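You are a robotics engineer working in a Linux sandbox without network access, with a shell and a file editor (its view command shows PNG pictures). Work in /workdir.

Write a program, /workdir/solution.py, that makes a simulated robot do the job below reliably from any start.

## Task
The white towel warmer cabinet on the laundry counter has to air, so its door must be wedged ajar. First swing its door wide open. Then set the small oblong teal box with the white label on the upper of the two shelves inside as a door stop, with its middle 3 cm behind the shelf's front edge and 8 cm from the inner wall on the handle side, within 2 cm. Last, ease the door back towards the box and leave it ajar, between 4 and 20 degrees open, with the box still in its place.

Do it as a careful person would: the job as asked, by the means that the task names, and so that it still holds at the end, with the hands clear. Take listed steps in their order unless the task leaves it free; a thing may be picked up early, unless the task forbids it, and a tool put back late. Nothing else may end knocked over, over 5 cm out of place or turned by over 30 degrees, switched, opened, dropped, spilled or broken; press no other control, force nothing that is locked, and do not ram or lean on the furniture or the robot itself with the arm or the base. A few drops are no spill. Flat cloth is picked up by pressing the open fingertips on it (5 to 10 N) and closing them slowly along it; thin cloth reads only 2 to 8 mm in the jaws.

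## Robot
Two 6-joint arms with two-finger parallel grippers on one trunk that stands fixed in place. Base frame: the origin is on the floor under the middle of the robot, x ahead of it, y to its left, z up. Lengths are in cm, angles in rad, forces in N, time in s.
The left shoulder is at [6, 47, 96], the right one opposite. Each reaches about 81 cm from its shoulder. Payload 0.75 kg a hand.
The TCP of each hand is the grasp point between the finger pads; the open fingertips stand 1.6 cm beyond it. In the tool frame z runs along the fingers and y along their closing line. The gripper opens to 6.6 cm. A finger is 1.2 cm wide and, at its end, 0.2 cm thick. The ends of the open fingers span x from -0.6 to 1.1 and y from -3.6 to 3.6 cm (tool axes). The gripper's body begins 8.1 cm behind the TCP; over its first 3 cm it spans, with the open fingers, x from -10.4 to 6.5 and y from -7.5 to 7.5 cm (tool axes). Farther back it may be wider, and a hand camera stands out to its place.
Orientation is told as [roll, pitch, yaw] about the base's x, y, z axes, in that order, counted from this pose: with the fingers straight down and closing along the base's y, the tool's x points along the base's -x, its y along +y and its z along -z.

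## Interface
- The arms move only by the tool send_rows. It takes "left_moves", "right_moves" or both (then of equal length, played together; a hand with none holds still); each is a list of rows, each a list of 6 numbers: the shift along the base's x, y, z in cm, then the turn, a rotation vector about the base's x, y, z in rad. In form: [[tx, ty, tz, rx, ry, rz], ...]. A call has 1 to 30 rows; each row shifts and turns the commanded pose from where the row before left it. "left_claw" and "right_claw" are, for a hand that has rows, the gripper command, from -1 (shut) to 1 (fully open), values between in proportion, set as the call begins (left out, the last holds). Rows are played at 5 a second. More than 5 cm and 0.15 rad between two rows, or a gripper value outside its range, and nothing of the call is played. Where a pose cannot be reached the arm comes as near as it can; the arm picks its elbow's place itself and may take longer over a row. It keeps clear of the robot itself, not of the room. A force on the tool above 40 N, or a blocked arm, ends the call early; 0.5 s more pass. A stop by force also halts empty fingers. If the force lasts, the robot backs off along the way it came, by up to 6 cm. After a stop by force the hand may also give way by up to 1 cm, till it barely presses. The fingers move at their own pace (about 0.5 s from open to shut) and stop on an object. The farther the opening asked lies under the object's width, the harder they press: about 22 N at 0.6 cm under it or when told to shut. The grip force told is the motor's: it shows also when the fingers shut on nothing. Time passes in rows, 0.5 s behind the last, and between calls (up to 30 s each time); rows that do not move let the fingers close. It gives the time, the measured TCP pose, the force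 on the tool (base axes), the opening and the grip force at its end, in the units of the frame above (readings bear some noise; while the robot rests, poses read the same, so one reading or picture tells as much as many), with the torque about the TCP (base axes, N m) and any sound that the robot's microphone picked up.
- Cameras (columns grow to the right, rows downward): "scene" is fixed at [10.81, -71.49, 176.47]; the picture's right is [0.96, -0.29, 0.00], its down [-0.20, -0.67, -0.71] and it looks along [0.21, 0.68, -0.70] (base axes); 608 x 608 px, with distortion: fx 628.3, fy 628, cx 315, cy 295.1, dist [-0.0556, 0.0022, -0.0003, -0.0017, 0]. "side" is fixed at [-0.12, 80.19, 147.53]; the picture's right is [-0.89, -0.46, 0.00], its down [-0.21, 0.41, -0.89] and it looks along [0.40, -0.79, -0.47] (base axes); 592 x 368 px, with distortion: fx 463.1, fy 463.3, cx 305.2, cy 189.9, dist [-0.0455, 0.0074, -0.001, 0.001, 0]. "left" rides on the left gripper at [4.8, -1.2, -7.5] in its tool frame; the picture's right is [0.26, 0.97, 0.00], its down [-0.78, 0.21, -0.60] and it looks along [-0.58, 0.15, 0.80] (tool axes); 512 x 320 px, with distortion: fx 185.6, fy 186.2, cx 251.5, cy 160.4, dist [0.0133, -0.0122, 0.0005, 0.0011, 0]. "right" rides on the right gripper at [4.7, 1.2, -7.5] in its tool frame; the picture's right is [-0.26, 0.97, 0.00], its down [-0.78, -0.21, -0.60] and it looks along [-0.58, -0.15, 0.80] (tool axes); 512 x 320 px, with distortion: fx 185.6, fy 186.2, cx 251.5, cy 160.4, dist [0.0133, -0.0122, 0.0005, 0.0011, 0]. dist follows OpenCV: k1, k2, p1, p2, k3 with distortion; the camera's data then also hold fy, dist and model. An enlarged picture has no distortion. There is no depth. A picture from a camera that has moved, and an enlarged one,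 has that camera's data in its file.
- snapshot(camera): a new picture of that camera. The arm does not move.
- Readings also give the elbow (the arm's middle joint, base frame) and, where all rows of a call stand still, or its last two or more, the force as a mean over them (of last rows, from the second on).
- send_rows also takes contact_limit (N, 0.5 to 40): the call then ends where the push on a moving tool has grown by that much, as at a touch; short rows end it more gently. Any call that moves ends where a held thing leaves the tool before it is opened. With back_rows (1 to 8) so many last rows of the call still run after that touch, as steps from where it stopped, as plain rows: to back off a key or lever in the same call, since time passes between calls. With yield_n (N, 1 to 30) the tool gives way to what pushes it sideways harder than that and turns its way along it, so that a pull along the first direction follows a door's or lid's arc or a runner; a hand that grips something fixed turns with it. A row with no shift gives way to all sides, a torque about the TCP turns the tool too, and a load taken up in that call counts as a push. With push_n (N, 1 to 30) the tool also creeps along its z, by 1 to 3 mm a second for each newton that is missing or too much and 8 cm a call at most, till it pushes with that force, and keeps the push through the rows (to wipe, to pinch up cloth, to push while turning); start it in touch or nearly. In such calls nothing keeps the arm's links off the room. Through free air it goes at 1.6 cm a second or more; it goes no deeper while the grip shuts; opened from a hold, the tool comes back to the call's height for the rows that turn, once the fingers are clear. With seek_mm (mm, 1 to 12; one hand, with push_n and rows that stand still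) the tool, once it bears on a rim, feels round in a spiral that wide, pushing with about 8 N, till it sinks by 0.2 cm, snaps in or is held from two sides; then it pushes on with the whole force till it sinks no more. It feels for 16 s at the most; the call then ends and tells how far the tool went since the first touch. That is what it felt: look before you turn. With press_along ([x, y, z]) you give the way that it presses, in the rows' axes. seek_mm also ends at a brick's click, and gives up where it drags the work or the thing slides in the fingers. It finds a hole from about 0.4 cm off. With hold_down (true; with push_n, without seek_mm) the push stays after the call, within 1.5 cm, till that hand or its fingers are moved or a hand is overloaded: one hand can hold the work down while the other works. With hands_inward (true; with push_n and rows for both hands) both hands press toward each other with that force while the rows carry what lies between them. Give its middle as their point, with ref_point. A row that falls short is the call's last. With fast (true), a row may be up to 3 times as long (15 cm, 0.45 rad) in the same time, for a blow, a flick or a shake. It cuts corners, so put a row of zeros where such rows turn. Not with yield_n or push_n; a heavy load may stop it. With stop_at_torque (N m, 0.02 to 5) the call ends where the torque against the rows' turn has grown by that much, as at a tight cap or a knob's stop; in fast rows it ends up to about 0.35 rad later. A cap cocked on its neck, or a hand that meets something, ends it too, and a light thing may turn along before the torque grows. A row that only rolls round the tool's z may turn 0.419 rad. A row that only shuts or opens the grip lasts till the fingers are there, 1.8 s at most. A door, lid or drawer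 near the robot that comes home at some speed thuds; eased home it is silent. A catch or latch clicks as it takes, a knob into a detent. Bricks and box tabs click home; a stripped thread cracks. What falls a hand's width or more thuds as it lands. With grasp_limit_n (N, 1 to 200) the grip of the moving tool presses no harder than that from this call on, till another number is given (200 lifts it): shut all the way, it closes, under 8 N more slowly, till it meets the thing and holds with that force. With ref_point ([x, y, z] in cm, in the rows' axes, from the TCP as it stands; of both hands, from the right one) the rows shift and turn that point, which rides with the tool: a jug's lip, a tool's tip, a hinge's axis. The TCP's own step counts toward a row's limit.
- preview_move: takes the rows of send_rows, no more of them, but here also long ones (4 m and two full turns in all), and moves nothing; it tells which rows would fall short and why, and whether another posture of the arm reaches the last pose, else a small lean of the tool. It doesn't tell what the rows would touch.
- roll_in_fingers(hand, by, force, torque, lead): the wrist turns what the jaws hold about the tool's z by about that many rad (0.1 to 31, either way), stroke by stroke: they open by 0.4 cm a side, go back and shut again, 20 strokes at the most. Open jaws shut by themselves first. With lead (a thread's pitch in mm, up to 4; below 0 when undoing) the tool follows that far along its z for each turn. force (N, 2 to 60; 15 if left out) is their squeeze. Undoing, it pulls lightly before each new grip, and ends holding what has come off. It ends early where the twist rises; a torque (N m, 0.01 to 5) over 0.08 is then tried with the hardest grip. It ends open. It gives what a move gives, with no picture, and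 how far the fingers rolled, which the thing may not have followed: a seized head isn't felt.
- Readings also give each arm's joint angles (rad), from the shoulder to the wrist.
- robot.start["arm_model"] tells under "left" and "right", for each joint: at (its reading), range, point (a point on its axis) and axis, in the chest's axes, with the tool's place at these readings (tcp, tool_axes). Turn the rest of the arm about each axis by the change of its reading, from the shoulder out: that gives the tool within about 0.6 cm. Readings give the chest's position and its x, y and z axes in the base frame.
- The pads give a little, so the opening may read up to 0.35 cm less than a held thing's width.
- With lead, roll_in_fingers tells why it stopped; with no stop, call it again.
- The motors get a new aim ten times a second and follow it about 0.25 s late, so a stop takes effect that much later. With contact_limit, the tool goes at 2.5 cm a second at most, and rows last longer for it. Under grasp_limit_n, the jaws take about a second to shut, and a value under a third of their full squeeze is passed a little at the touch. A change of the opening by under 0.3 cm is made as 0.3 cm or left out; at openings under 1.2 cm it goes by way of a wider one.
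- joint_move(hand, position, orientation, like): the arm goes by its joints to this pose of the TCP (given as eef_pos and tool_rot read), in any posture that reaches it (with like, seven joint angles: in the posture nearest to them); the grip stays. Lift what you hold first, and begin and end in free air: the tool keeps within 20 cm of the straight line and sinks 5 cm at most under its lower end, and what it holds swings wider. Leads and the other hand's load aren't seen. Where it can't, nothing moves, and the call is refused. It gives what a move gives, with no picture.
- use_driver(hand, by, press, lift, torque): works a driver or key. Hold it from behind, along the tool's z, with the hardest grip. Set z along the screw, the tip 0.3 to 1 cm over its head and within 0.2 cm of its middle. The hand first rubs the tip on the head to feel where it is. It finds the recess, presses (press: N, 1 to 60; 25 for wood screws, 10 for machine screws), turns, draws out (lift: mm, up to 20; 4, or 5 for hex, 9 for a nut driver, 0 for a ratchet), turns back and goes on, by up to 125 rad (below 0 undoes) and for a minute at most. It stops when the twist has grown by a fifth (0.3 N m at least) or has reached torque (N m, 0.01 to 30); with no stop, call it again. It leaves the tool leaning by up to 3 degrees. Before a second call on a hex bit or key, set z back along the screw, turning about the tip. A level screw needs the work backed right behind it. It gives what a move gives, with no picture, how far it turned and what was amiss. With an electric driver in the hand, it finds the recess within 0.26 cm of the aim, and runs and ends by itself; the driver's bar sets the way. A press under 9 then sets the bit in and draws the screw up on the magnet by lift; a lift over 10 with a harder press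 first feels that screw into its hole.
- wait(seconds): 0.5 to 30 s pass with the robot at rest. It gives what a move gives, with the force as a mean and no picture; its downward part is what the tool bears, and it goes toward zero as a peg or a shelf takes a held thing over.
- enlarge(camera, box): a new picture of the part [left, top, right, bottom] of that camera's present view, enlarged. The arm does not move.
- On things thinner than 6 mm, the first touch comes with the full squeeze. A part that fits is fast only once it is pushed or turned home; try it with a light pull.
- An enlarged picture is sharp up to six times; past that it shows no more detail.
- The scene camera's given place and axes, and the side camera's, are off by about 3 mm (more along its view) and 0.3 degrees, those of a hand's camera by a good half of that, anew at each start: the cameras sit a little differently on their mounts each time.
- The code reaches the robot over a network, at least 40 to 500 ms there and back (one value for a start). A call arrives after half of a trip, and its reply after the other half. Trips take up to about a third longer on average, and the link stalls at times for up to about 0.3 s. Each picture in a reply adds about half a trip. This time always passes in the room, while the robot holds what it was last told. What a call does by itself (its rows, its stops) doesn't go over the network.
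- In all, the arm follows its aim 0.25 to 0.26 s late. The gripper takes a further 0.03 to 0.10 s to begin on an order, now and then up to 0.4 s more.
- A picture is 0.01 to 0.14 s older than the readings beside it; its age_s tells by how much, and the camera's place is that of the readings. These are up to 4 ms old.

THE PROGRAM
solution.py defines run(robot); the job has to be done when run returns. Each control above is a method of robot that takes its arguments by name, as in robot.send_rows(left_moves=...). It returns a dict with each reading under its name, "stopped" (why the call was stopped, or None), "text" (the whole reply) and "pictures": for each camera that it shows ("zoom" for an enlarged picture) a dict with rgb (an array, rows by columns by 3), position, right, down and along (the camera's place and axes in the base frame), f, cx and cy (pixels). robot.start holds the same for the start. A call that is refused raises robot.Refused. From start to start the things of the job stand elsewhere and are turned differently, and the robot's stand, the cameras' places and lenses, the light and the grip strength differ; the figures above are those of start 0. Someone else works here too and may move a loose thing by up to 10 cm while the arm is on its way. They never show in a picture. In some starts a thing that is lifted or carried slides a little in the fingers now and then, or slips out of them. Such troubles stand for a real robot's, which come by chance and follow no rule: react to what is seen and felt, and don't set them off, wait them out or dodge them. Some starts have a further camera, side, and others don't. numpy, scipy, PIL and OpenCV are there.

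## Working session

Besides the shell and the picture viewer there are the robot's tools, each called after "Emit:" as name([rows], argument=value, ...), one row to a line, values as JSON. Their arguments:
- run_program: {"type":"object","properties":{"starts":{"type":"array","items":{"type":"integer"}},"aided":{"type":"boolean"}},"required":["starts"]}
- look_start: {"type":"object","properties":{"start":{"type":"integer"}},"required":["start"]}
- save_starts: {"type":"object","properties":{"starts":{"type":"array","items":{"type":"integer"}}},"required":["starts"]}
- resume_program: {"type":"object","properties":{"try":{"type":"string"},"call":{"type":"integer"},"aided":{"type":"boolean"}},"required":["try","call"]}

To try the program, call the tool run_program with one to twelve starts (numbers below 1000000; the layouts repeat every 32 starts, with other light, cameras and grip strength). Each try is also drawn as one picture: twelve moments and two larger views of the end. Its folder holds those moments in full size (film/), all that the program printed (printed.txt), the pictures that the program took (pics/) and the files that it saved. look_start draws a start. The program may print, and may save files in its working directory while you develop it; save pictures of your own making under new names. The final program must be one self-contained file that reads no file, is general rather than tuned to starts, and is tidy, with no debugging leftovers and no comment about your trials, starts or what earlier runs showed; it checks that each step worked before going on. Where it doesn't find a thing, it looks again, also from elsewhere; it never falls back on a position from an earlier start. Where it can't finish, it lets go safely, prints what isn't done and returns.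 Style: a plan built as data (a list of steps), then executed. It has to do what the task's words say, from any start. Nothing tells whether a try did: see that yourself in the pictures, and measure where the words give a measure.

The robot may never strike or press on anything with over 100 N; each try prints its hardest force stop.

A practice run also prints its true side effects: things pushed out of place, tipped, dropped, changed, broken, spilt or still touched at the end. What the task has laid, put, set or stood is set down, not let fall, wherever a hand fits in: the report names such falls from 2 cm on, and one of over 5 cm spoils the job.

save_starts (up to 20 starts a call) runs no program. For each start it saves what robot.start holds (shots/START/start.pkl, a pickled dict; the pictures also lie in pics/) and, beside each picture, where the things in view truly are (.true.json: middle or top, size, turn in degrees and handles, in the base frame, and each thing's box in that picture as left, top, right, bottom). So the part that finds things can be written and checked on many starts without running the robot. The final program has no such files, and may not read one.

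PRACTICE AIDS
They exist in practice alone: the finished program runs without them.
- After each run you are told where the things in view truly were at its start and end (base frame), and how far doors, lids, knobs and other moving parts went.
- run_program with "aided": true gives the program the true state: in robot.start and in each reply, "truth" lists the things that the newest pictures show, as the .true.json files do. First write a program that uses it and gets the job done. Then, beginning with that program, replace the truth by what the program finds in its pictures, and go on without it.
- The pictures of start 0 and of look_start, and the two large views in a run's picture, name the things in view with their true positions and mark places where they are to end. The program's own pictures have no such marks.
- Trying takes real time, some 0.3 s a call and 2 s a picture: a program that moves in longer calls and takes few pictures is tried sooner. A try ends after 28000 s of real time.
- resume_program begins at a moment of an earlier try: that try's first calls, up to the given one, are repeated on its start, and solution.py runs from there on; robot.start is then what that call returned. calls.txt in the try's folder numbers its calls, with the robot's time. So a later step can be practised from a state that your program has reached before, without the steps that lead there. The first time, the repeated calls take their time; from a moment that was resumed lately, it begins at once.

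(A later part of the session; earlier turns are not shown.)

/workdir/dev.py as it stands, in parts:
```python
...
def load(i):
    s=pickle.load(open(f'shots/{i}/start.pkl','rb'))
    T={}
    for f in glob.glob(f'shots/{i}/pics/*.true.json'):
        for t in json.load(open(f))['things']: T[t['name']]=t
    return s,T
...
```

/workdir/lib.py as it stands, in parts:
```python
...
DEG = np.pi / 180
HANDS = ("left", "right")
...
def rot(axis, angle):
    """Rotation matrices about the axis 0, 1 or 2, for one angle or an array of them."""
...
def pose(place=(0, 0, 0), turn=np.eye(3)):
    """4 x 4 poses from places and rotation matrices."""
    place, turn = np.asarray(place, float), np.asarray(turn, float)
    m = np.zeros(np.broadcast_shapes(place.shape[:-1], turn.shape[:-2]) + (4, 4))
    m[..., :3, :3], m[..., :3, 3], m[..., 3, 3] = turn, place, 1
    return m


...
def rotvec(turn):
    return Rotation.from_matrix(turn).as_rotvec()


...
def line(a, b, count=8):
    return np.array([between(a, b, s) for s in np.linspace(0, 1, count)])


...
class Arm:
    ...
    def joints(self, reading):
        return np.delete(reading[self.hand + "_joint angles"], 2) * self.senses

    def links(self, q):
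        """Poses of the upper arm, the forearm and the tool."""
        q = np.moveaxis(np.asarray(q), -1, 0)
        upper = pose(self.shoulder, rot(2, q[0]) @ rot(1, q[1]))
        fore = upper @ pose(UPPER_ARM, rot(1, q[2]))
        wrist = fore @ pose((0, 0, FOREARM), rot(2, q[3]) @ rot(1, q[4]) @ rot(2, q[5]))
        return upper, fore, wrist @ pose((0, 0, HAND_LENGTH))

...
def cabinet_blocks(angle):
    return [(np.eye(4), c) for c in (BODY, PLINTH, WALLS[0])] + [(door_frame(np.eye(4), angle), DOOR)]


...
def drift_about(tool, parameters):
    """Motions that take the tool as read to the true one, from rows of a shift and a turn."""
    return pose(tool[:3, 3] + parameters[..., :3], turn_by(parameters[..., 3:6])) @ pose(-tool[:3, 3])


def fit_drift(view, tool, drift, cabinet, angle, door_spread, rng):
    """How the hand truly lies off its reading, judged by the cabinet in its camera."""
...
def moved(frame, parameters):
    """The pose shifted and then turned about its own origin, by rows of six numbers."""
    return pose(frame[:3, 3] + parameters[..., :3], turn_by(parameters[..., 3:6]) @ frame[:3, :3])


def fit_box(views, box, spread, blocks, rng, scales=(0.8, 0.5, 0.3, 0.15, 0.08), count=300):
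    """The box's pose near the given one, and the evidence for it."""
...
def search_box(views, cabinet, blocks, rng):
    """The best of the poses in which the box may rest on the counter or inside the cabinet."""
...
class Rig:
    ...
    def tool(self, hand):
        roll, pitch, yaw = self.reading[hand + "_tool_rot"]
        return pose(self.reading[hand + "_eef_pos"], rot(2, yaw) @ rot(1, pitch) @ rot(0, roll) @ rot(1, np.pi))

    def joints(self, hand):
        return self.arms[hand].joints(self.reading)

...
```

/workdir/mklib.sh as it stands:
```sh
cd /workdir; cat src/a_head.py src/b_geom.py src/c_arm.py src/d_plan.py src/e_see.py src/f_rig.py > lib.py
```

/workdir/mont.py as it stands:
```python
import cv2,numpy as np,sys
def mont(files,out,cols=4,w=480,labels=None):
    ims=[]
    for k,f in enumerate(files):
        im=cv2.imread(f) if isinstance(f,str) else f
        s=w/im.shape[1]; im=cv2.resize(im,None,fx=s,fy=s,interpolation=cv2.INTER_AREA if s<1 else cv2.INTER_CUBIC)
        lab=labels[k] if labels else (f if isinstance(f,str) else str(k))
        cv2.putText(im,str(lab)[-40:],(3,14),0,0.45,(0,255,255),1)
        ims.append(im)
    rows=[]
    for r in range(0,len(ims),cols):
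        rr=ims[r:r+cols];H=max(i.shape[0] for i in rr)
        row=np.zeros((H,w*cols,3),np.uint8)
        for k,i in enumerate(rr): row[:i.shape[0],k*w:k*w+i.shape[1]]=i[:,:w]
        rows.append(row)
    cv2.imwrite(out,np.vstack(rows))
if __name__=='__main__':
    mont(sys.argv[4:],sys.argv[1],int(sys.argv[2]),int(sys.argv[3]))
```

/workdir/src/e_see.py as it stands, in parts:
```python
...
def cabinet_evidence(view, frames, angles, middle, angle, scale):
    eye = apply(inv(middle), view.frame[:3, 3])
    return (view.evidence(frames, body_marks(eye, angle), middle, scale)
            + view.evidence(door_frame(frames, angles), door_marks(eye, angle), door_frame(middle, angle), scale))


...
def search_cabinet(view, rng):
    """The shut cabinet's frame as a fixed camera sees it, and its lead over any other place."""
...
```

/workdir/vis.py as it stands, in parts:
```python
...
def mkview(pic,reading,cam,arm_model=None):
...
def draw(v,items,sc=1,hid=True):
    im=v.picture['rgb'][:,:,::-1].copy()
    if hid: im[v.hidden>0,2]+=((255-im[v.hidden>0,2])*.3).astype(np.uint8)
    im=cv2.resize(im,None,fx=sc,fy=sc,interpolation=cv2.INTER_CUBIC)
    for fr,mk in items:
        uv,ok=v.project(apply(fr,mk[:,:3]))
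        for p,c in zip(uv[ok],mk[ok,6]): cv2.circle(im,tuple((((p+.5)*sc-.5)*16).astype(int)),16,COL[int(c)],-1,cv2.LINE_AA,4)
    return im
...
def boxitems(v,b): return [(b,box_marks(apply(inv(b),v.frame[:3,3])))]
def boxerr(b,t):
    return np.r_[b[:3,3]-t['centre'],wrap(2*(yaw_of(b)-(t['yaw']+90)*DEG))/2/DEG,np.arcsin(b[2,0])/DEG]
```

View /workdir/v/a.png

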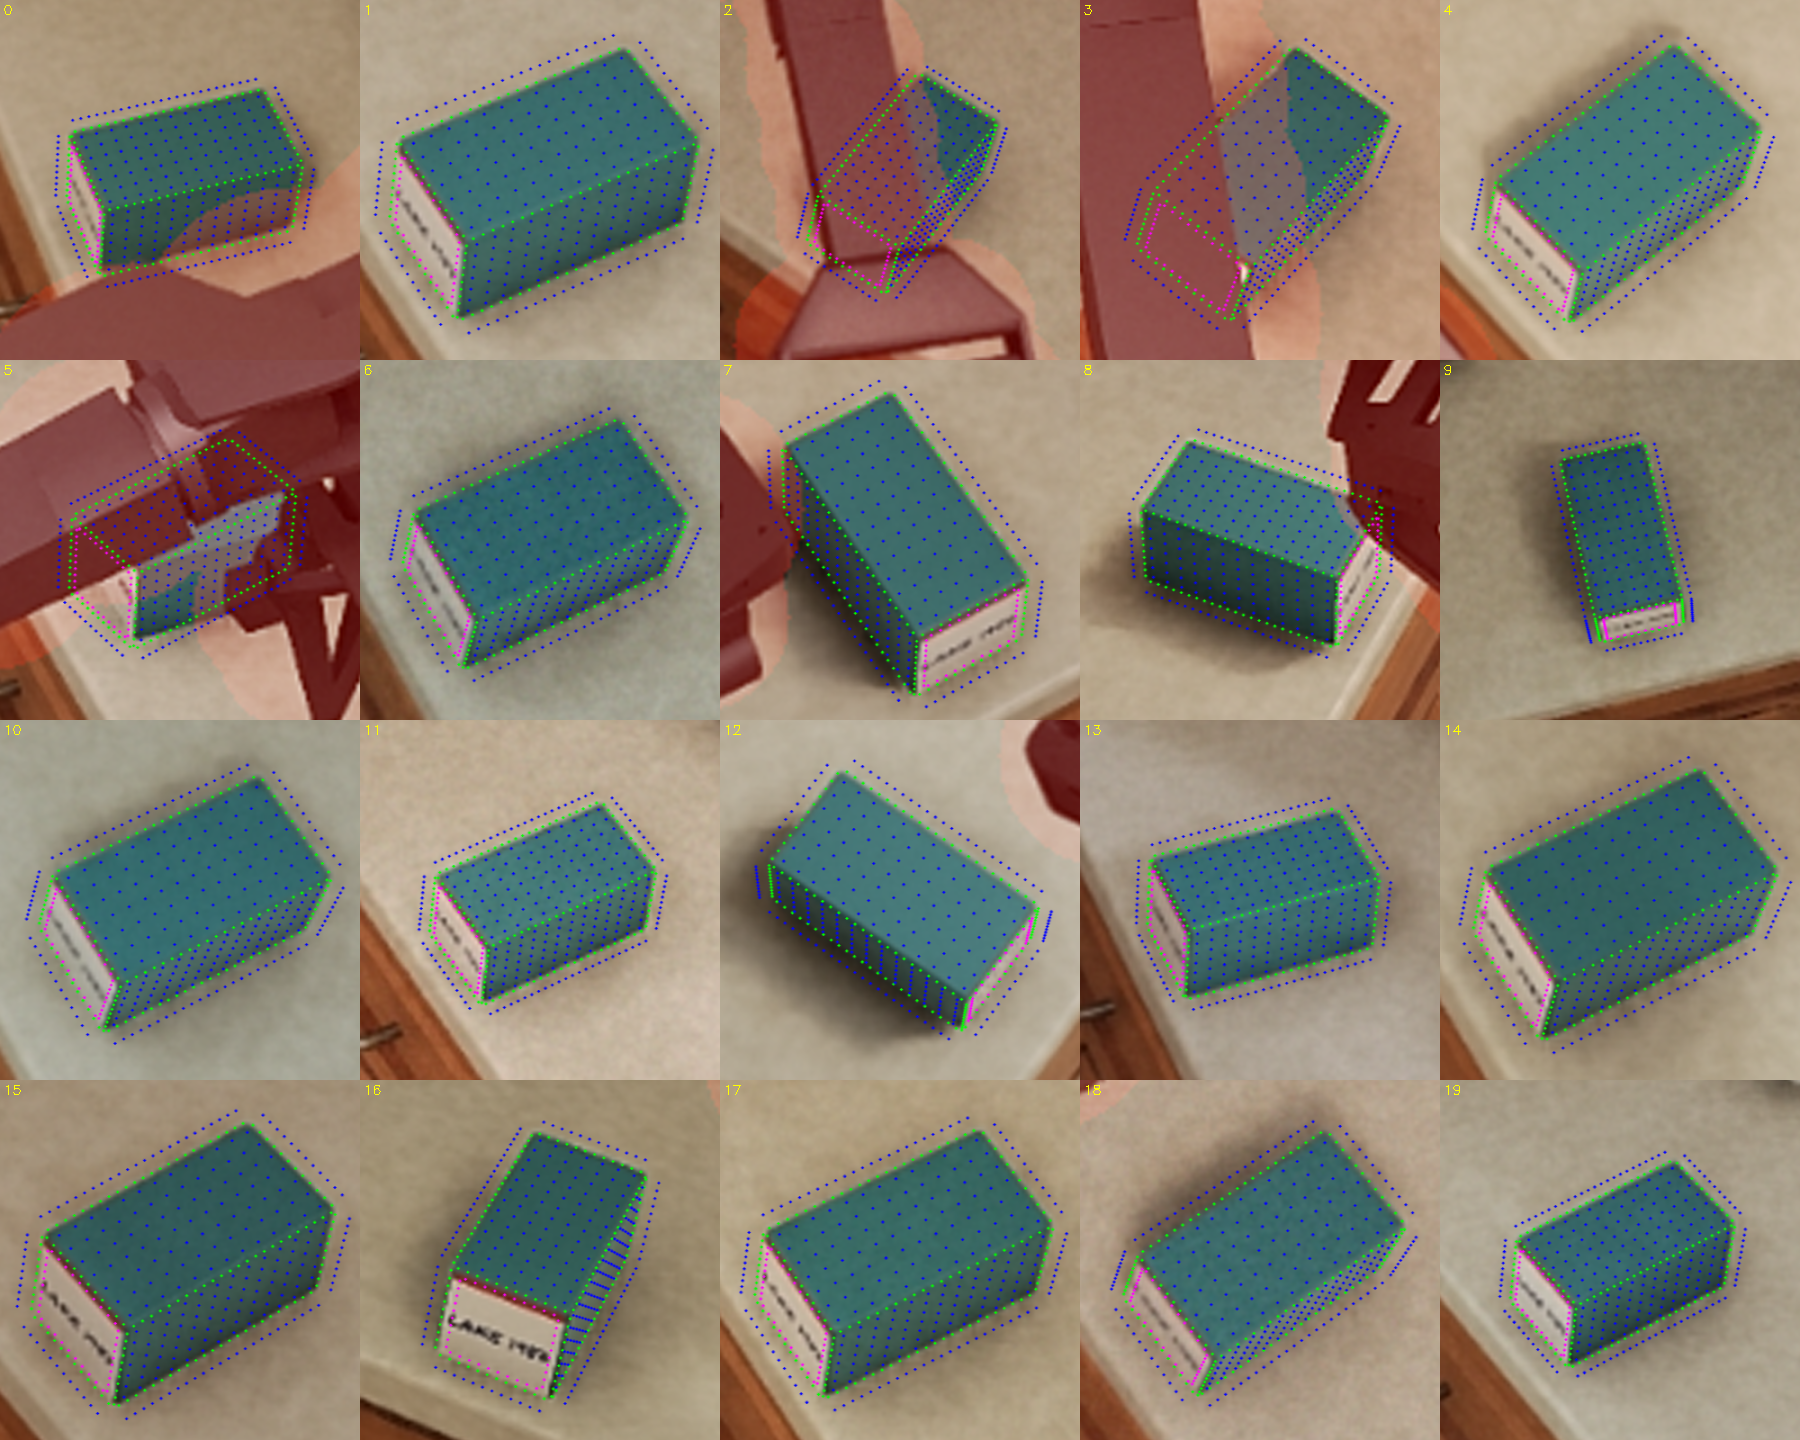

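```bash
cd /workdir && cat > t6.py <<'E'
from vis import *
import sys,time
np.set_printoptions(suppress=True,linewidth=200)
tags=sys.argv[1].split(',');ims=[];lab=[];rng=np.random.default_rng(0)
for r in sys.argv[2:]:
  L=pickle.load(open(r+'/log.pkl','rb'))
  for k,e in enumerate(L):
    if e['tag'] not in tags: continue
    for h in HANDS:
        if h not in e['pics']: continue
        T=e['truth'];piv=np.array(T['towel warmer door']['pivot']);piv[2]=0;cab=pose(piv);a=T['towel warmer door']['now']*DEG
        t=time.time();v,g=mkview(e['pics'][h],e['reading'],h)
        p,m=fit_drift(v,g.tool(h),np.zeros(6),cab,a,0.0,rng)
        v.frame=drift_about(g.tool(h),p)@v.frame
        B=pose(T['slide box']['centre'],rot(2,(T['slide box']['yaw']+90)*DEG));bl=[(cab@f,c) for f,c in cabinet_blocks(a)]
        print(r[-8:],k,e['tag'].ljust(9),p[:3].round(2),(p[3:6]/DEG).round(1),'merit %.0f'%m)
        for n in range(3):
            b,mb=fit_box([v],moved(B,rng.normal(0,[.8,.8,.3,0,0,4*DEG])),(1,1,.5,2*DEG,2*DEG,6*DEG),bl,rng)
            print('      ',boxerr(b,T['slide box']).round(2),'%.0f'%mb)
        b2,mb=search_box([v],cab,bl,rng)
        if b2 is not None: print('   S  ',boxerr(b2,T['slide box']).round(2),'%.0f'%mb)
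        ims.append(draw(v,boxitems(v,b),1.9));lab.append(e['tag'])
mont(ims[:8],'v/a.png',2,972,lab)
E
python3 t6.py "box high,box 10,box 6,box 0" runs/005_start0 runs/005_start26
```

```text
5_start0 11 box high  [-0.11 -0.89  1.13] [ 1.8 -4.3 -2.6] merit 98
       [ 0.54  0.17 -0.46 -0.05  0.54] 116
       [ 0.62  0.19 -0.49 -0.18  0.84] 117
       [ 0.61  0.18 -0.49 -0.19  0.81] 117
   S   [ 0.54  0.17 -0.44 -0.    0.52] 116
5_start0 12 box 10    [-0.94 -1.66  1.5 ] [ 0.8 -3.6 -4.2] merit 116
       [ 0.82  0.27 -0.08  0.02  0.15] 80
       [ 0.7   0.26 -0.07  0.17  0.08] 79
       [ 0.71  0.26 -0.07  0.12  0.07] 79
   S   [ 18.76   3.23   0.55 -49.47  -0.44] 53
5_start0 13 box 6     [-0.61 -1.61  1.52] [ 1.6 -3.8 -4.1] merit 98
       [ 1.1   0.4   0.15 -1.3   0.67] 79
       [ 1.1   0.4   0.15 -1.23  0.7 ] 79
       [ 1.1   0.4   0.15 -1.25  0.68] 79
   S   [19.93  3.34 -0.22 41.01 -0.38] 26
5_start0 14 box 0     [-0.85 -1.71  1.11] [ 1.8 -3.9 -4.1] merit 87
       [ 0.56  0.35 -0.19 -1.05 -0.2 ] 54
       [ 0.58  0.35 -0.2  -0.92 -0.14] 54
       [ 0.61  0.39 -0.19 -0.82 -1.14] 51
   S   [ 32.38   2.66  -0.4  -15.2   -0.91] 36
_start26 11 box high  [0.13 0.96 0.79] [ 0.  -2.5  2.9] merit 76
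       [ 0.44 -0.2  -0.48  0.55  0.32] 120
       [ 0.44 -0.2  -0.49  0.52  0.32] 120
       [ 0.44 -0.21 -0.49  0.39  0.31] 120
   S   [ 0.42 -0.2  -0.47  0.54  0.22] 119
_start26 12 box 10    [-0.75  1.7  -0.02] [ 1.2 -1.8  4.8] merit 87
       [ 0.74 -0.24 -0.45  1.36  1.19] 80
       [ 0.73 -0.25 -0.45  1.26  1.14] 80
       [ 0.77 -0.3  -0.47  0.42  1.12] 75
   S   [25.41 -2.8   0.42 82.66 -0.37] 43
_start26 13 box 6     [-0.69  1.83 -0.14] [ 0.9 -1.7  4.6] merit 83
       [ 0.66 -0.34 -0.52  0.52 -1.63] 48
       [ 0.91 -0.37 -0.52  0.81 -1.73] 47
       [ 0.59 -0.36 -0.4   0.5   0.64] 47
   S   [  7.95 -33.68  -0.15 -54.34  -0.14] 16
_start26 14 box 0     [-0.85  1.82  0.15] [ 0.7 -0.7  4.7] merit 63
       [  0.45  -1.33  -0.04 -10.54  -0.26] 29
       [ 0.25 -0.36 -0.05  0.76  0.33] 51
       [ 0.24 -0.36 -0.05  0.68  0.41] 51
   S   [  0.48  -1.48  -0.01 -12.    -0.  ] 28
```

View /workdir/v/a.png

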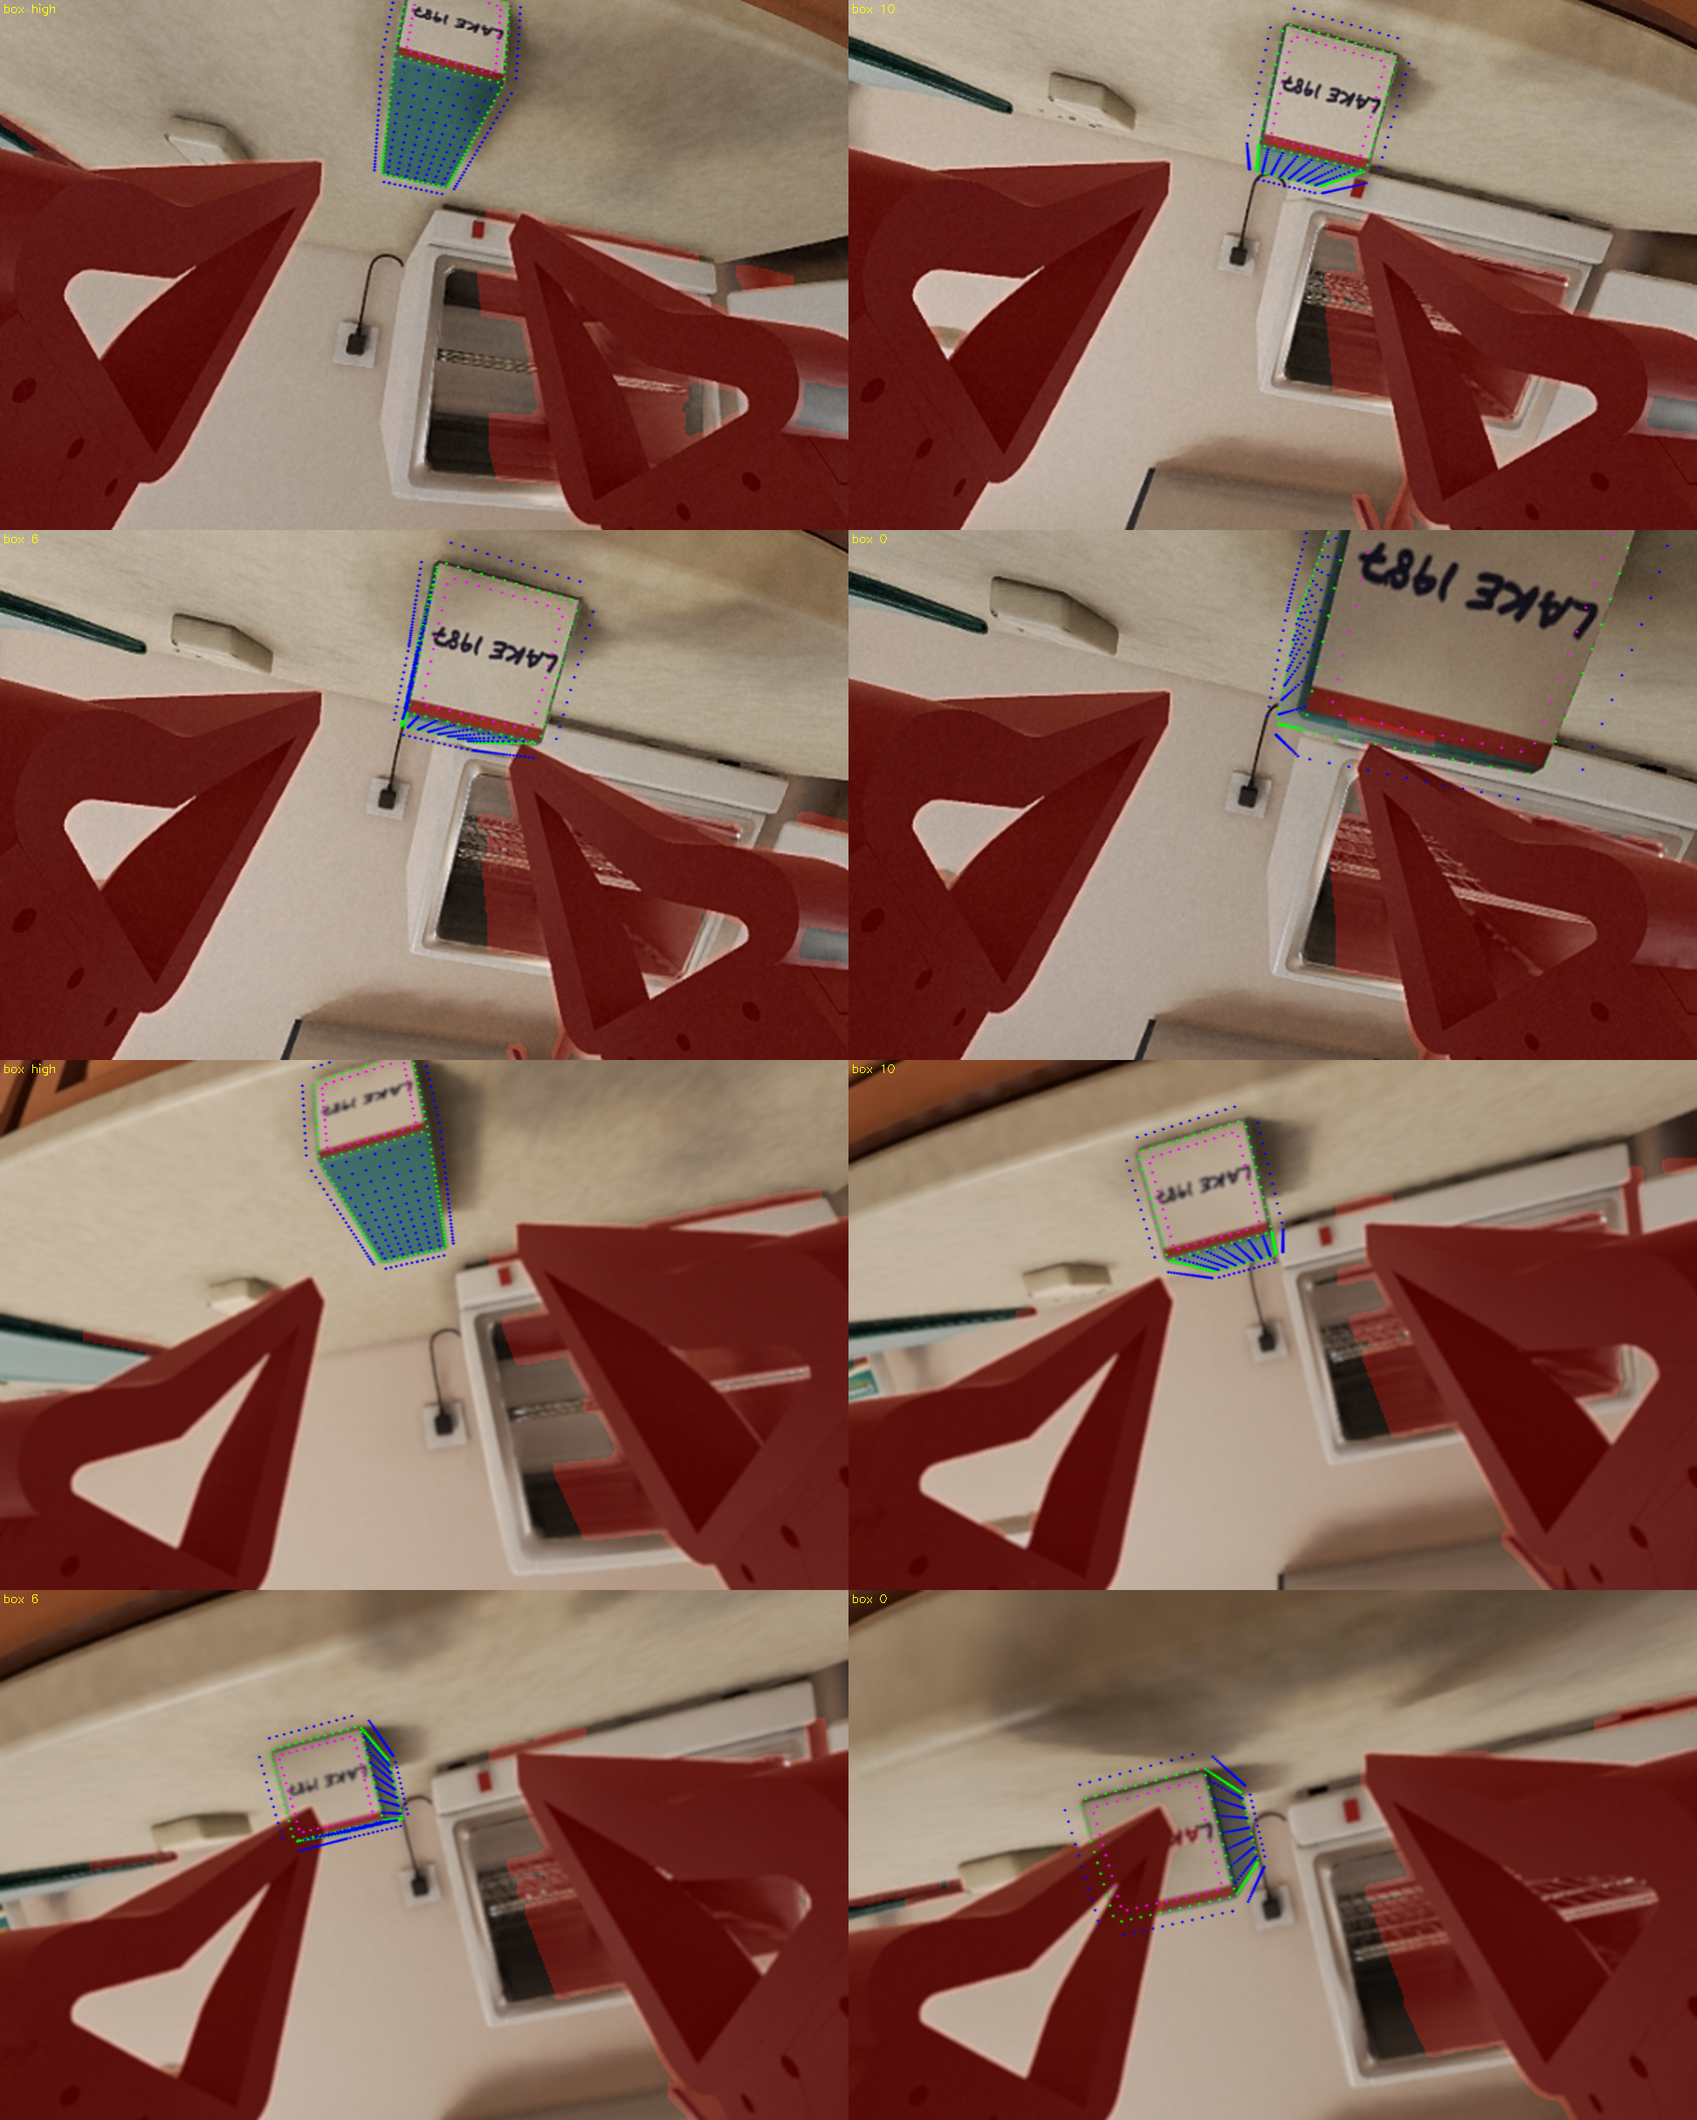

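```bash
cd /workdir && cat >> src/e_see.py <<'E'
def door_evidence(views, cabinet, angles):
    """The evidence for each of the door's angles."""
    return np.array([sum(cabinet_evidence(view, cabinet[None], angle, cabinet, angle, 1.7)[0] for view in views)
                     for angle in angles])


E
sh mklib.sh; cat > t7.py <<'E'
from vis import *
import sys,time,re
import matplotlib;matplotlib.use('Agg');import matplotlib.pyplot as plt
np.set_printoptions(suppress=True,linewidth=200)
rng=np.random.default_rng(0);A=np.arange(0,108,1.0);fig,ax=plt.subplots(8,6,figsize=(20,16));ax=iter(ax.ravel())
for r in sys.argv[1:]:
  L=pickle.load(open(r+'/log.pkl','rb'));s,T=dev.load(int(re.search(r'start(\d+)',r)[1]))
  C={c:search_cabinet(mkview(s['pictures'][c],s,c)[0],rng)[0] for c in ('scene','side')}
  for k,e in enumerate(L):
    a=e['truth']['towel warmer door']['now'];out=''
    if not set(C)&set(e['pics']): continue
    x=next(ax)
    for c in C:
        if c not in e['pics']: continue
        v,g=mkview(e['pics'][c],e['reading'],c);ev=door_evidence([v],C[c],A*DEG);b=A[ev.argmax()]
        out+='  %s %.0f (%+.1f) lead %.0f'%(c,b,b-a,ev.max()-ev[abs(A-b)>8].max());x.plot(A,ev)
    x.axvline(a,color='k');x.set_title(r[-7:]+' '+e['tag'],fontsize=9);print(r[-8:],e['tag'].ljust(12),a,out)
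plt.tight_layout();plt.savefig('v/a.png',dpi=90)
E
python3 t7.py runs/005_start0 runs/005_start26
```

```text
Traceback (most recent call last):
  File "/workdir/t7.py", line 3, in <module>
    import matplotlib;matplotlib.use('Agg');import matplotlib.pyplot as plt
    ^^^^^^^^^^^^^^^^^
ModuleNotFoundError: No module named 'matplotlib'
```

```bash
cd /workdir && cat > t7.py <<'E'
from vis import *
import sys,time,re
np.set_printoptions(suppress=True,linewidth=200)
rng=np.random.default_rng(0);A=np.arange(0,108,1.0);ims=[];lab=[]
for r in sys.argv[1:]:
  L=pickle.load(open(r+'/log.pkl','rb'));s,T=dev.load(int(re.search(r'start(\d+)',r)[1]))
  C={c:search_cabinet(mkview(s['pictures'][c],s,c)[0],rng)[0] for c in ('scene','side')}
  for k,e in enumerate(L):
    a=e['truth']['towel warmer door']['now'];out=''
    if not set(C)&set(e['pics']): continue
    im=np.zeros((200,330,3),np.uint8);cv2.line(im,(int(a*3),0),(int(a*3),200),(255,255,255));t=time.time()
    for c in C:
        if c not in e['pics']: continue
        v,g=mkview(e['pics'][c],e['reading'],c);ev=door_evidence([v],C[c],A*DEG);b=A[ev.argmax()]
        out+='  %s %.0f (%+.1f) lead %.0f'%(c,b,b-a,ev.max()-ev[abs(A-b)>8].max())
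        cv2.polylines(im,[np.c_[A*3,190-ev*.8].astype(np.int32)],False,(0,255,0) if c=='scene' else (0,128,255))
    ims.append(im);lab.append(r[-7:]+' '+e['tag']);print(r[-8:],e['tag'].ljust(12),a,out,'%.1f'%(time.time()-t))
mont(ims,'v/a.png',6,330,lab)
E
python3 t7.py runs/005_start0 runs/005_start26
```

```text
5_start0 far          0.0   scene 0 (+0.0) lead 75 0.8
5_start0 pop          6.8   scene 6 (-0.8) lead 57 0.7
5_start0 pulled       63.9   scene 63 (-0.9) lead 42 0.7
5_start0 released     74.0   scene 74 (+0.0) lead 52  side 74 (+0.0) lead 16 1.2
5_start0 before push  75.7   scene 75 (-0.7) lead 45 0.7
5_start0 pushed       97.7   scene 97 (-0.7) lead 38 0.7
5_start0 after push   97.7   scene 97 (-0.7) lead 36  side 78 (-19.7) lead 3 1.2
5_start0 inside       97.7   scene 98 (+0.3) lead 32  side 79 (-18.7) lead 3 1.2
5_start0 box high     97.7   scene 97 (-0.7) lead 27 0.7
5_start0 lifted       97.7   scene 97 (-0.7) lead 34 0.7
5_start0 front        97.7   scene 98 (+0.3) lead 29  side 79 (-18.7) lead 0 1.2
5_start0 over         97.7   scene 97 (-0.7) lead 38 0.7
5_start0 back         97.7   scene 97 (-0.7) lead 35 0.7
5_start0 check        97.7   scene 98 (+0.3) lead 31  side 79 (-18.7) lead 1 1.1
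5_start0 before push  97.7   scene 97 (-0.7) lead 41 0.7
5_start0 pushed       10.7   scene 10 (-0.7) lead 52 0.7
5_start0 after push   10.5   scene 10 (-0.5) lead 50  side 11 (+0.5) lead 42 1.1
_start26 far          0.0   scene 0 (+0.0) lead 44 0.7
_start26 pop          7.7   scene 8 (+0.3) lead 41 0.7
_start26 pulled       25.7   scene 26 (+0.3) lead 15 0.6
_start26 released     25.7   scene 26 (+0.3) lead 11  side 25 (-0.7) lead 60 1.3
_start26 before push  25.7   scene 26 (+0.3) lead 39 0.6
_start26 pushed       97.2   scene 97 (-0.2) lead 20 0.6
_start26 after push   97.3   scene 97 (-0.3) lead 27  side 96 (-1.3) lead 9 1.3
_start26 inside       97.3   scene 97 (-0.3) lead 40  side 97 (-0.3) lead 3 1.3
_start26 box high     97.3   scene 97 (-0.3) lead 40 0.7
_start26 lifted       97.3   scene 97 (-0.3) lead 41 0.6
_start26 front        97.3   scene 97 (-0.3) lead 38  side 97 (-0.3) lead 7 1.3
_start26 over         97.3   scene 97 (-0.3) lead 40 0.7
_start26 back         97.3   scene 98 (+0.7) lead 44 0.7
_start26 check        97.3   scene 98 (+0.7) lead 44  side 97 (-0.3) lead 4 1.3
_start26 before push  97.3   scene 98 (+0.7) lead 45 0.6
_start26 pushed       41.5   scene 42 (+0.5) lead 45 0.7
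_start26 after push   38.8   scene 39 (+0.2) lead 26  side 38 (-0.8) lead 33 1.3
_start26 before push  41.4   scene 42 (+0.6) lead 24 0.7
_start26 pushed       12.0   scene 12 (+0.0) lead 39 0.7
_start26 after push   12.0   scene 12 (+0.0) lead 24  side 12 (+0.0) lead 58 1.3
```

View /workdir/v/a.png

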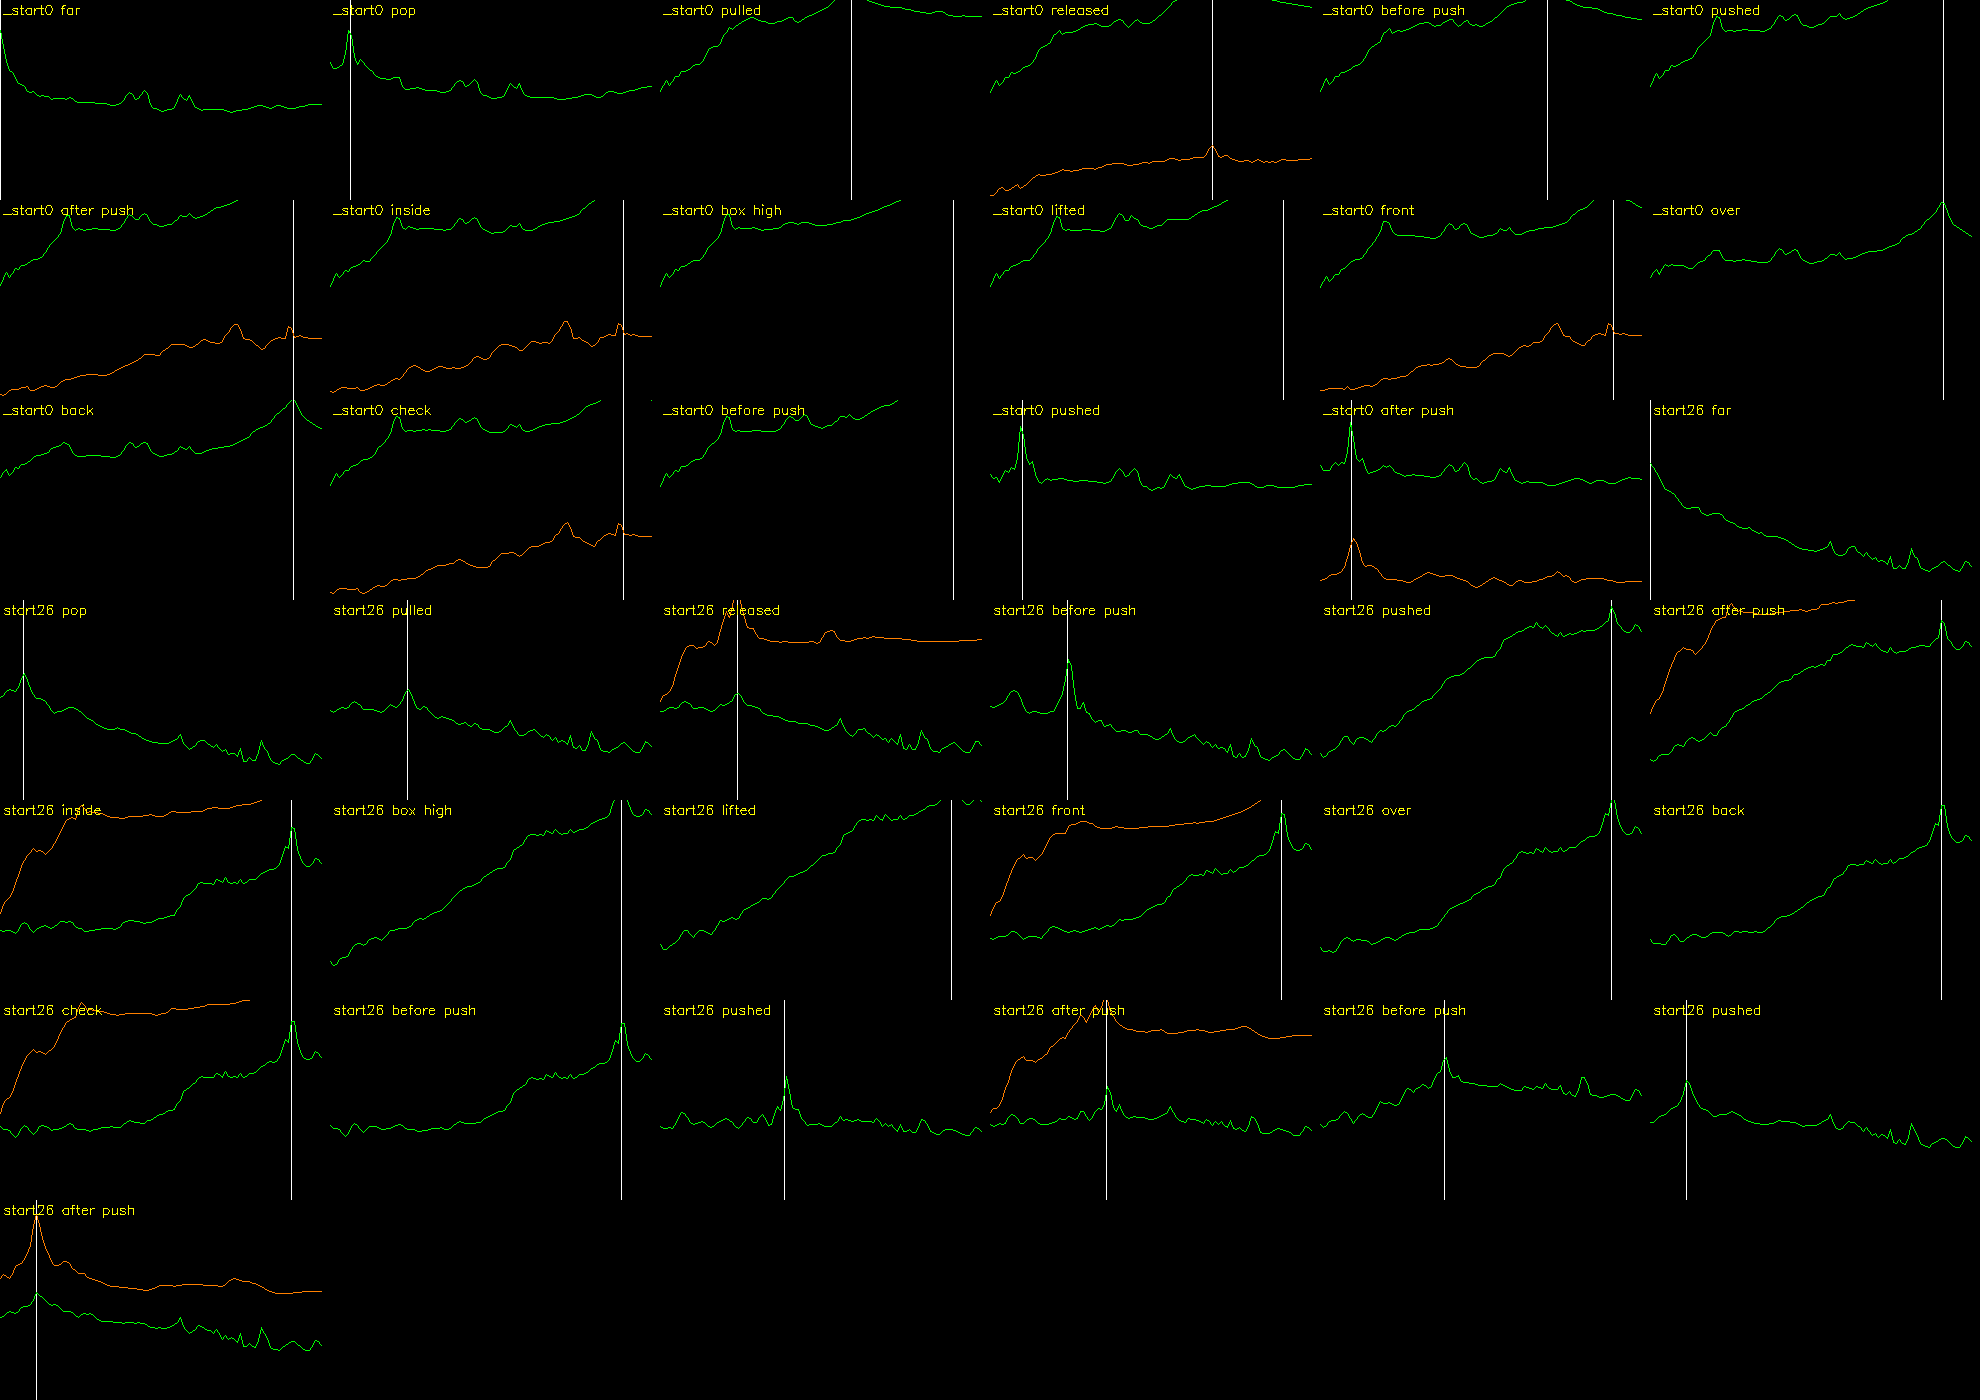

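```bash
cd /workdir && cat > t8.py <<'E'
from vis import *
import sys,time
np.set_printoptions(suppress=True,linewidth=200)
rng=np.random.default_rng(0)
for r,h in (('runs/005_start0','left'),('runs/005_start26','right')):
  L=pickle.load(open(r+'/log.pkl','rb'));D=[]
  for k,e in enumerate(L):
    if h not in e['pics'] or e['tag'] in ('gripped','lifted','pop') or (r[-1]=='0' and e['tag'] in('box 0','released')): continue
    T=e['truth'];piv=np.array(T['towel warmer door']['pivot']);piv[2]=0;cab=pose(piv);a=T['towel warmer door']['now']*DEG
    v,g=mkview(e['pics'][h],e['reading'],h)
    p,m=fit_drift(v,g.tool(h),np.zeros(6),cab,a,0.0,rng)
    if m>45: D.append((e['tag'],g.joints(h),g.tool(h),p[:6],m))
  arm=g.arms[h]
  def pred(x,q):
    a=arm.links(q)[2];b=arm.links(q+x[:6])[2];return np.r_[b[:3,3]-a[:3,3]+x[6:],rotvec(b[:3,:3]@a[:3,:3].T)]
  W=np.array([1,1,1,40,40,40])/0.3
  x=least_squares(lambda x:np.r_[np.concatenate([(pred(x,d[1])-d[3])*W*d[4]/100 for d in D]),x[:6]/(3*DEG),x[6:]/.5],np.zeros(9)).x
  print('dq',(x[:6]/DEG).round(1),x[6:].round(2))
  for d in D:
    res=d[3]-pred(x,d[1]);print(d[0].ljust(12),d[1].round(1),d[3][:3].round(1),(d[3][3:]/DEG).round(1),' res',res[:3].round(1),(res[3:]/DEG).round(1),int(d[4]),'FK',(arm.links(d[1])[2][:3,3]-d[2][:3,3]).round(1))
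E
python3 t8.py
```

```text
dq [-1.7 -0.4  1.2  5.1 -0.2 -0.7] [-0.12 -0.43  0.55]
far          [-1.   0.5  1.   0.7  1.3 -1. ] [-0.5 -0.7  1.2] [ 2.8 -3.9 -1.1]  res [-0.1 -0.1 -0. ] [-0.1 -0.  -0.3] 91 FK [ 0.  -0.1 -0.1]
near         [-0.9  0.6  0.9  0.7  1.2 -1. ] [-1.  -0.9  0.6] [ 3.2 -5.8 -1.5]  res [-0.5 -0.1 -0.6] [ 0.2 -2.1 -0.3] 68 FK [-0.  -0.1 -0. ]
at           [-0.8  0.7  0.8  0.6  1.1 -1. ] [-1.5 -1.4  1.4] [ 3.4 -3.2  1.8]  res [-1.  -0.4  0.2] [0.1 0.2 3.1] 57 FK [ 0.1  0.  -0.1]
after push   [-0.5 -0.6  1.9  0.   1.8 -1.9] [0.3 0.8 1. ] [ 4.6 -2.4 -0.4]  res [ 0.1 -0.   0.9] [-0.  -0.6 -0.6] 51 FK [ 0. -0. -0.]
inside       [-1.   0.1  1.7  0.9  1.  -1.4] [-0.4 -1.   1.3] [ 2.6 -4.2 -2.7]  res [ 0.1 -0.   0. ] [-0.1 -0.5 -0.2] 121 FK [ 0.1 -0.   0. ]
inside2      [-0.8  0.3  1.5  1.1  0.8 -1.4] [-0.7 -1.2  1.1] [ 3.1 -4.  -3.2]  res [ 0.1  0.2 -0.1] [-0.  -0.7 -0.4] 59 FK [ 0.  -0.1  0. ]
box high     [-1.2  0.6  1.2  0.6  1.2 -1.4] [-0.1 -0.9  1.1] [ 1.8 -4.3 -2.5]  res [ 0.3 -0.2 -0.1] [-0.1  0.2 -0.2] 97 FK [ 0.   0.  -0.1]
box 10       [-1.4  0.7  1.5  1.2  1.1 -2. ] [-0.9 -1.7  1.5] [ 0.8 -3.6 -4.2]  res [ 0.1 -0.1 -0. ] [-0.   0.3  0.2] 116 FK [ 0.  -0.  -0.1]
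box 6        [-1.3  0.8  1.4  1.2  1.1 -2. ] [-0.6 -1.6  1.5] [ 1.7 -3.8 -4.1]  res [0.5 0.1 0. ] [ 0.5 -0.1  0.3] 97 FK [ 0.  -0.1 -0. ]
front        [-0.9  0.3  1.5  1.1  0.8 -1.4] [-0.7 -1.3  1.2] [ 3.2 -3.9 -3.2]  res [ 0.   0.1 -0. ] [ 0.1 -0.6 -0.4] 66 FK [ 0.  -0.1 -0. ]
back         [-0.8  0.4  1.3  1.   0.8 -1.2] [-0.6 -1.   2.1] [ 3.   1.3 -2.8]  res [0.1 0.4 0.9] [-0.4  4.5 -0.4] 46 FK [ 0.1 -0.  -0.1]
check        [-1.1  0.1  1.5  0.9  1.1 -1.3] [-0.7 -0.6  1.4] [ 2.5 -4.3 -2.5]  res [-0.3  0.3 -0. ] [ 0.  -0.2 -0.8] 119 FK [ 0.  -0.1 -0. ]
after push   [-0.8  0.4  1.   0.3  1.2 -0.5] [-0.8 -0.9  1.2] [4.1 1.2 3.3]  res [-0.5 -0.6  0.6] [0.7 4.5 3.6] 49 FK [ 0.  -0.  -0.1]
dq [ 1.8  0.1 -0.4 -3.2 -0.6  1.4] [ 0.06 -0.19 -0.09]
far          [ 0.5 -0.1  1.8  0.1  0.6 -0.1] [0.1 0.8 0.7] [-1.2 -0.9  1.1]  res [0.3 0.1 0.4] [ 0.1  1.1 -0.2] 90 FK [ 0.1  0.  -0. ]
near         [ 0.5  0.1  1.7  0.   0.4 -0. ] [-0.5  1.2  0. ] [-1.1 -3.   1.3]  res [-0.3  0.2 -0.3] [ 0.2 -1.1 -0.5] 77 FK [ 0.1 -0.   0. ]
at           [ 0.5  0.3  1.6  0.   0.4 -0. ] [-0.4  1.   0.3] [-0.7 -1.7  1.6]  res [-0.1 -0.1 -0.1] [ 0.5  0.1 -0.4] 51 FK [ 0.1  0.  -0.1]
released     [ 1.1  0.   1.9 -0.9  1.   1.4] [-0.2  1.   1.2] [ 1.4 -2.7  2. ]  res [ 0.1 -0.1  0.3] [ 0.9  0.2 -0.3] 62 FK [ 0.   0.  -0.1]
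before push  [ 0.2  0.5  0.8  1.   1.6 -1.4] [-0.7  1.  -1.2] [-2.8 -0.9 -0.7]  res [-0.5  0.3 -0.5] [ 0.2 -0.6 -0.5] 55 FK [ 0.   0.1 -0. ]
inside       [ 1.1  0.2  1.5 -1.   1.1  1.3] [-0.2  1.1  1.1] [ 0.  -3.1  1.7]  res [0.3 0.  0.1] [-0.3  0.  -0.2] 80 FK [0.1 0.  0. ]
inside2      [ 0.9  0.4  1.4 -1.   0.9  1.4] [-0.2  1.5  0.9] [-0.6 -2.8  1.9]  res [ 0.3  0.  -0. ] [-0.4 -0.  -0.4] 50 FK [ 0.   0.1 -0.1]
box high     [ 0.9 -0.1  2.2 -0.7  0.8  1.4] [0.1 0.9 0.4] [-0.  -3.2  3. ]  res [-0.1 -0.1 -0.2] [ 0.  -0.6  0.4] 75 FK [ 0.  0. -0.]
box 10       [ 1.2  0.1  2.5 -1.6  0.9  2.5] [-0.7  1.7 -0. ] [ 1.2 -1.7  4.8]  res [-0.3 -0.1 -0.3] [ 0.  -0.7  0.6] 87 FK [ 0.1  0.1 -0.1]
box 6        [ 1.1  0.2  2.5 -1.8  0.9  2.6] [-0.7  1.8 -0.1] [ 0.9 -1.7  4.6]  res [-0.2 -0.  -0.4] [-0.2 -0.9  0.3] 83 FK [ 0.   0.1 -0.1]
box 0        [ 0.9  0.4  2.4 -2.   0.8  2.7] [-0.9  1.8  0.2] [ 0.7 -0.6  4.7]  res [-0.4 -0.1  0. ] [-0.1 -0.   0.4] 62 FK [ 0.1 -0.  -0.1]
front        [ 0.9  0.4  1.4 -1.1  0.9  1.4] [0.4 0.3 1.2] [ 0.6 -1.   4.6]  res [ 1.  -1.1  0.2] [0.7 1.8 2.3] 49 FK [0. 0. 0.]
back         [ 0.8  0.5  1.2 -0.9  0.9  1.2] [-0.8  1.1  1.3] [ 0.3 -1.5  3.9]  res [-0.2 -0.3  0.4] [0.7 1.4 2. ] 45 FK [ 0.1  0.1 -0. ]
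check        [ 1.1  0.1  1.4 -0.9  1.2  1.3] [-0.1  1.3  1.5] [ 0.1 -2.3  0.9]  res [0.3 0.3 0.5] [-0.2  0.9 -0.7] 87 FK [ 0.1  0.  -0. ]
```

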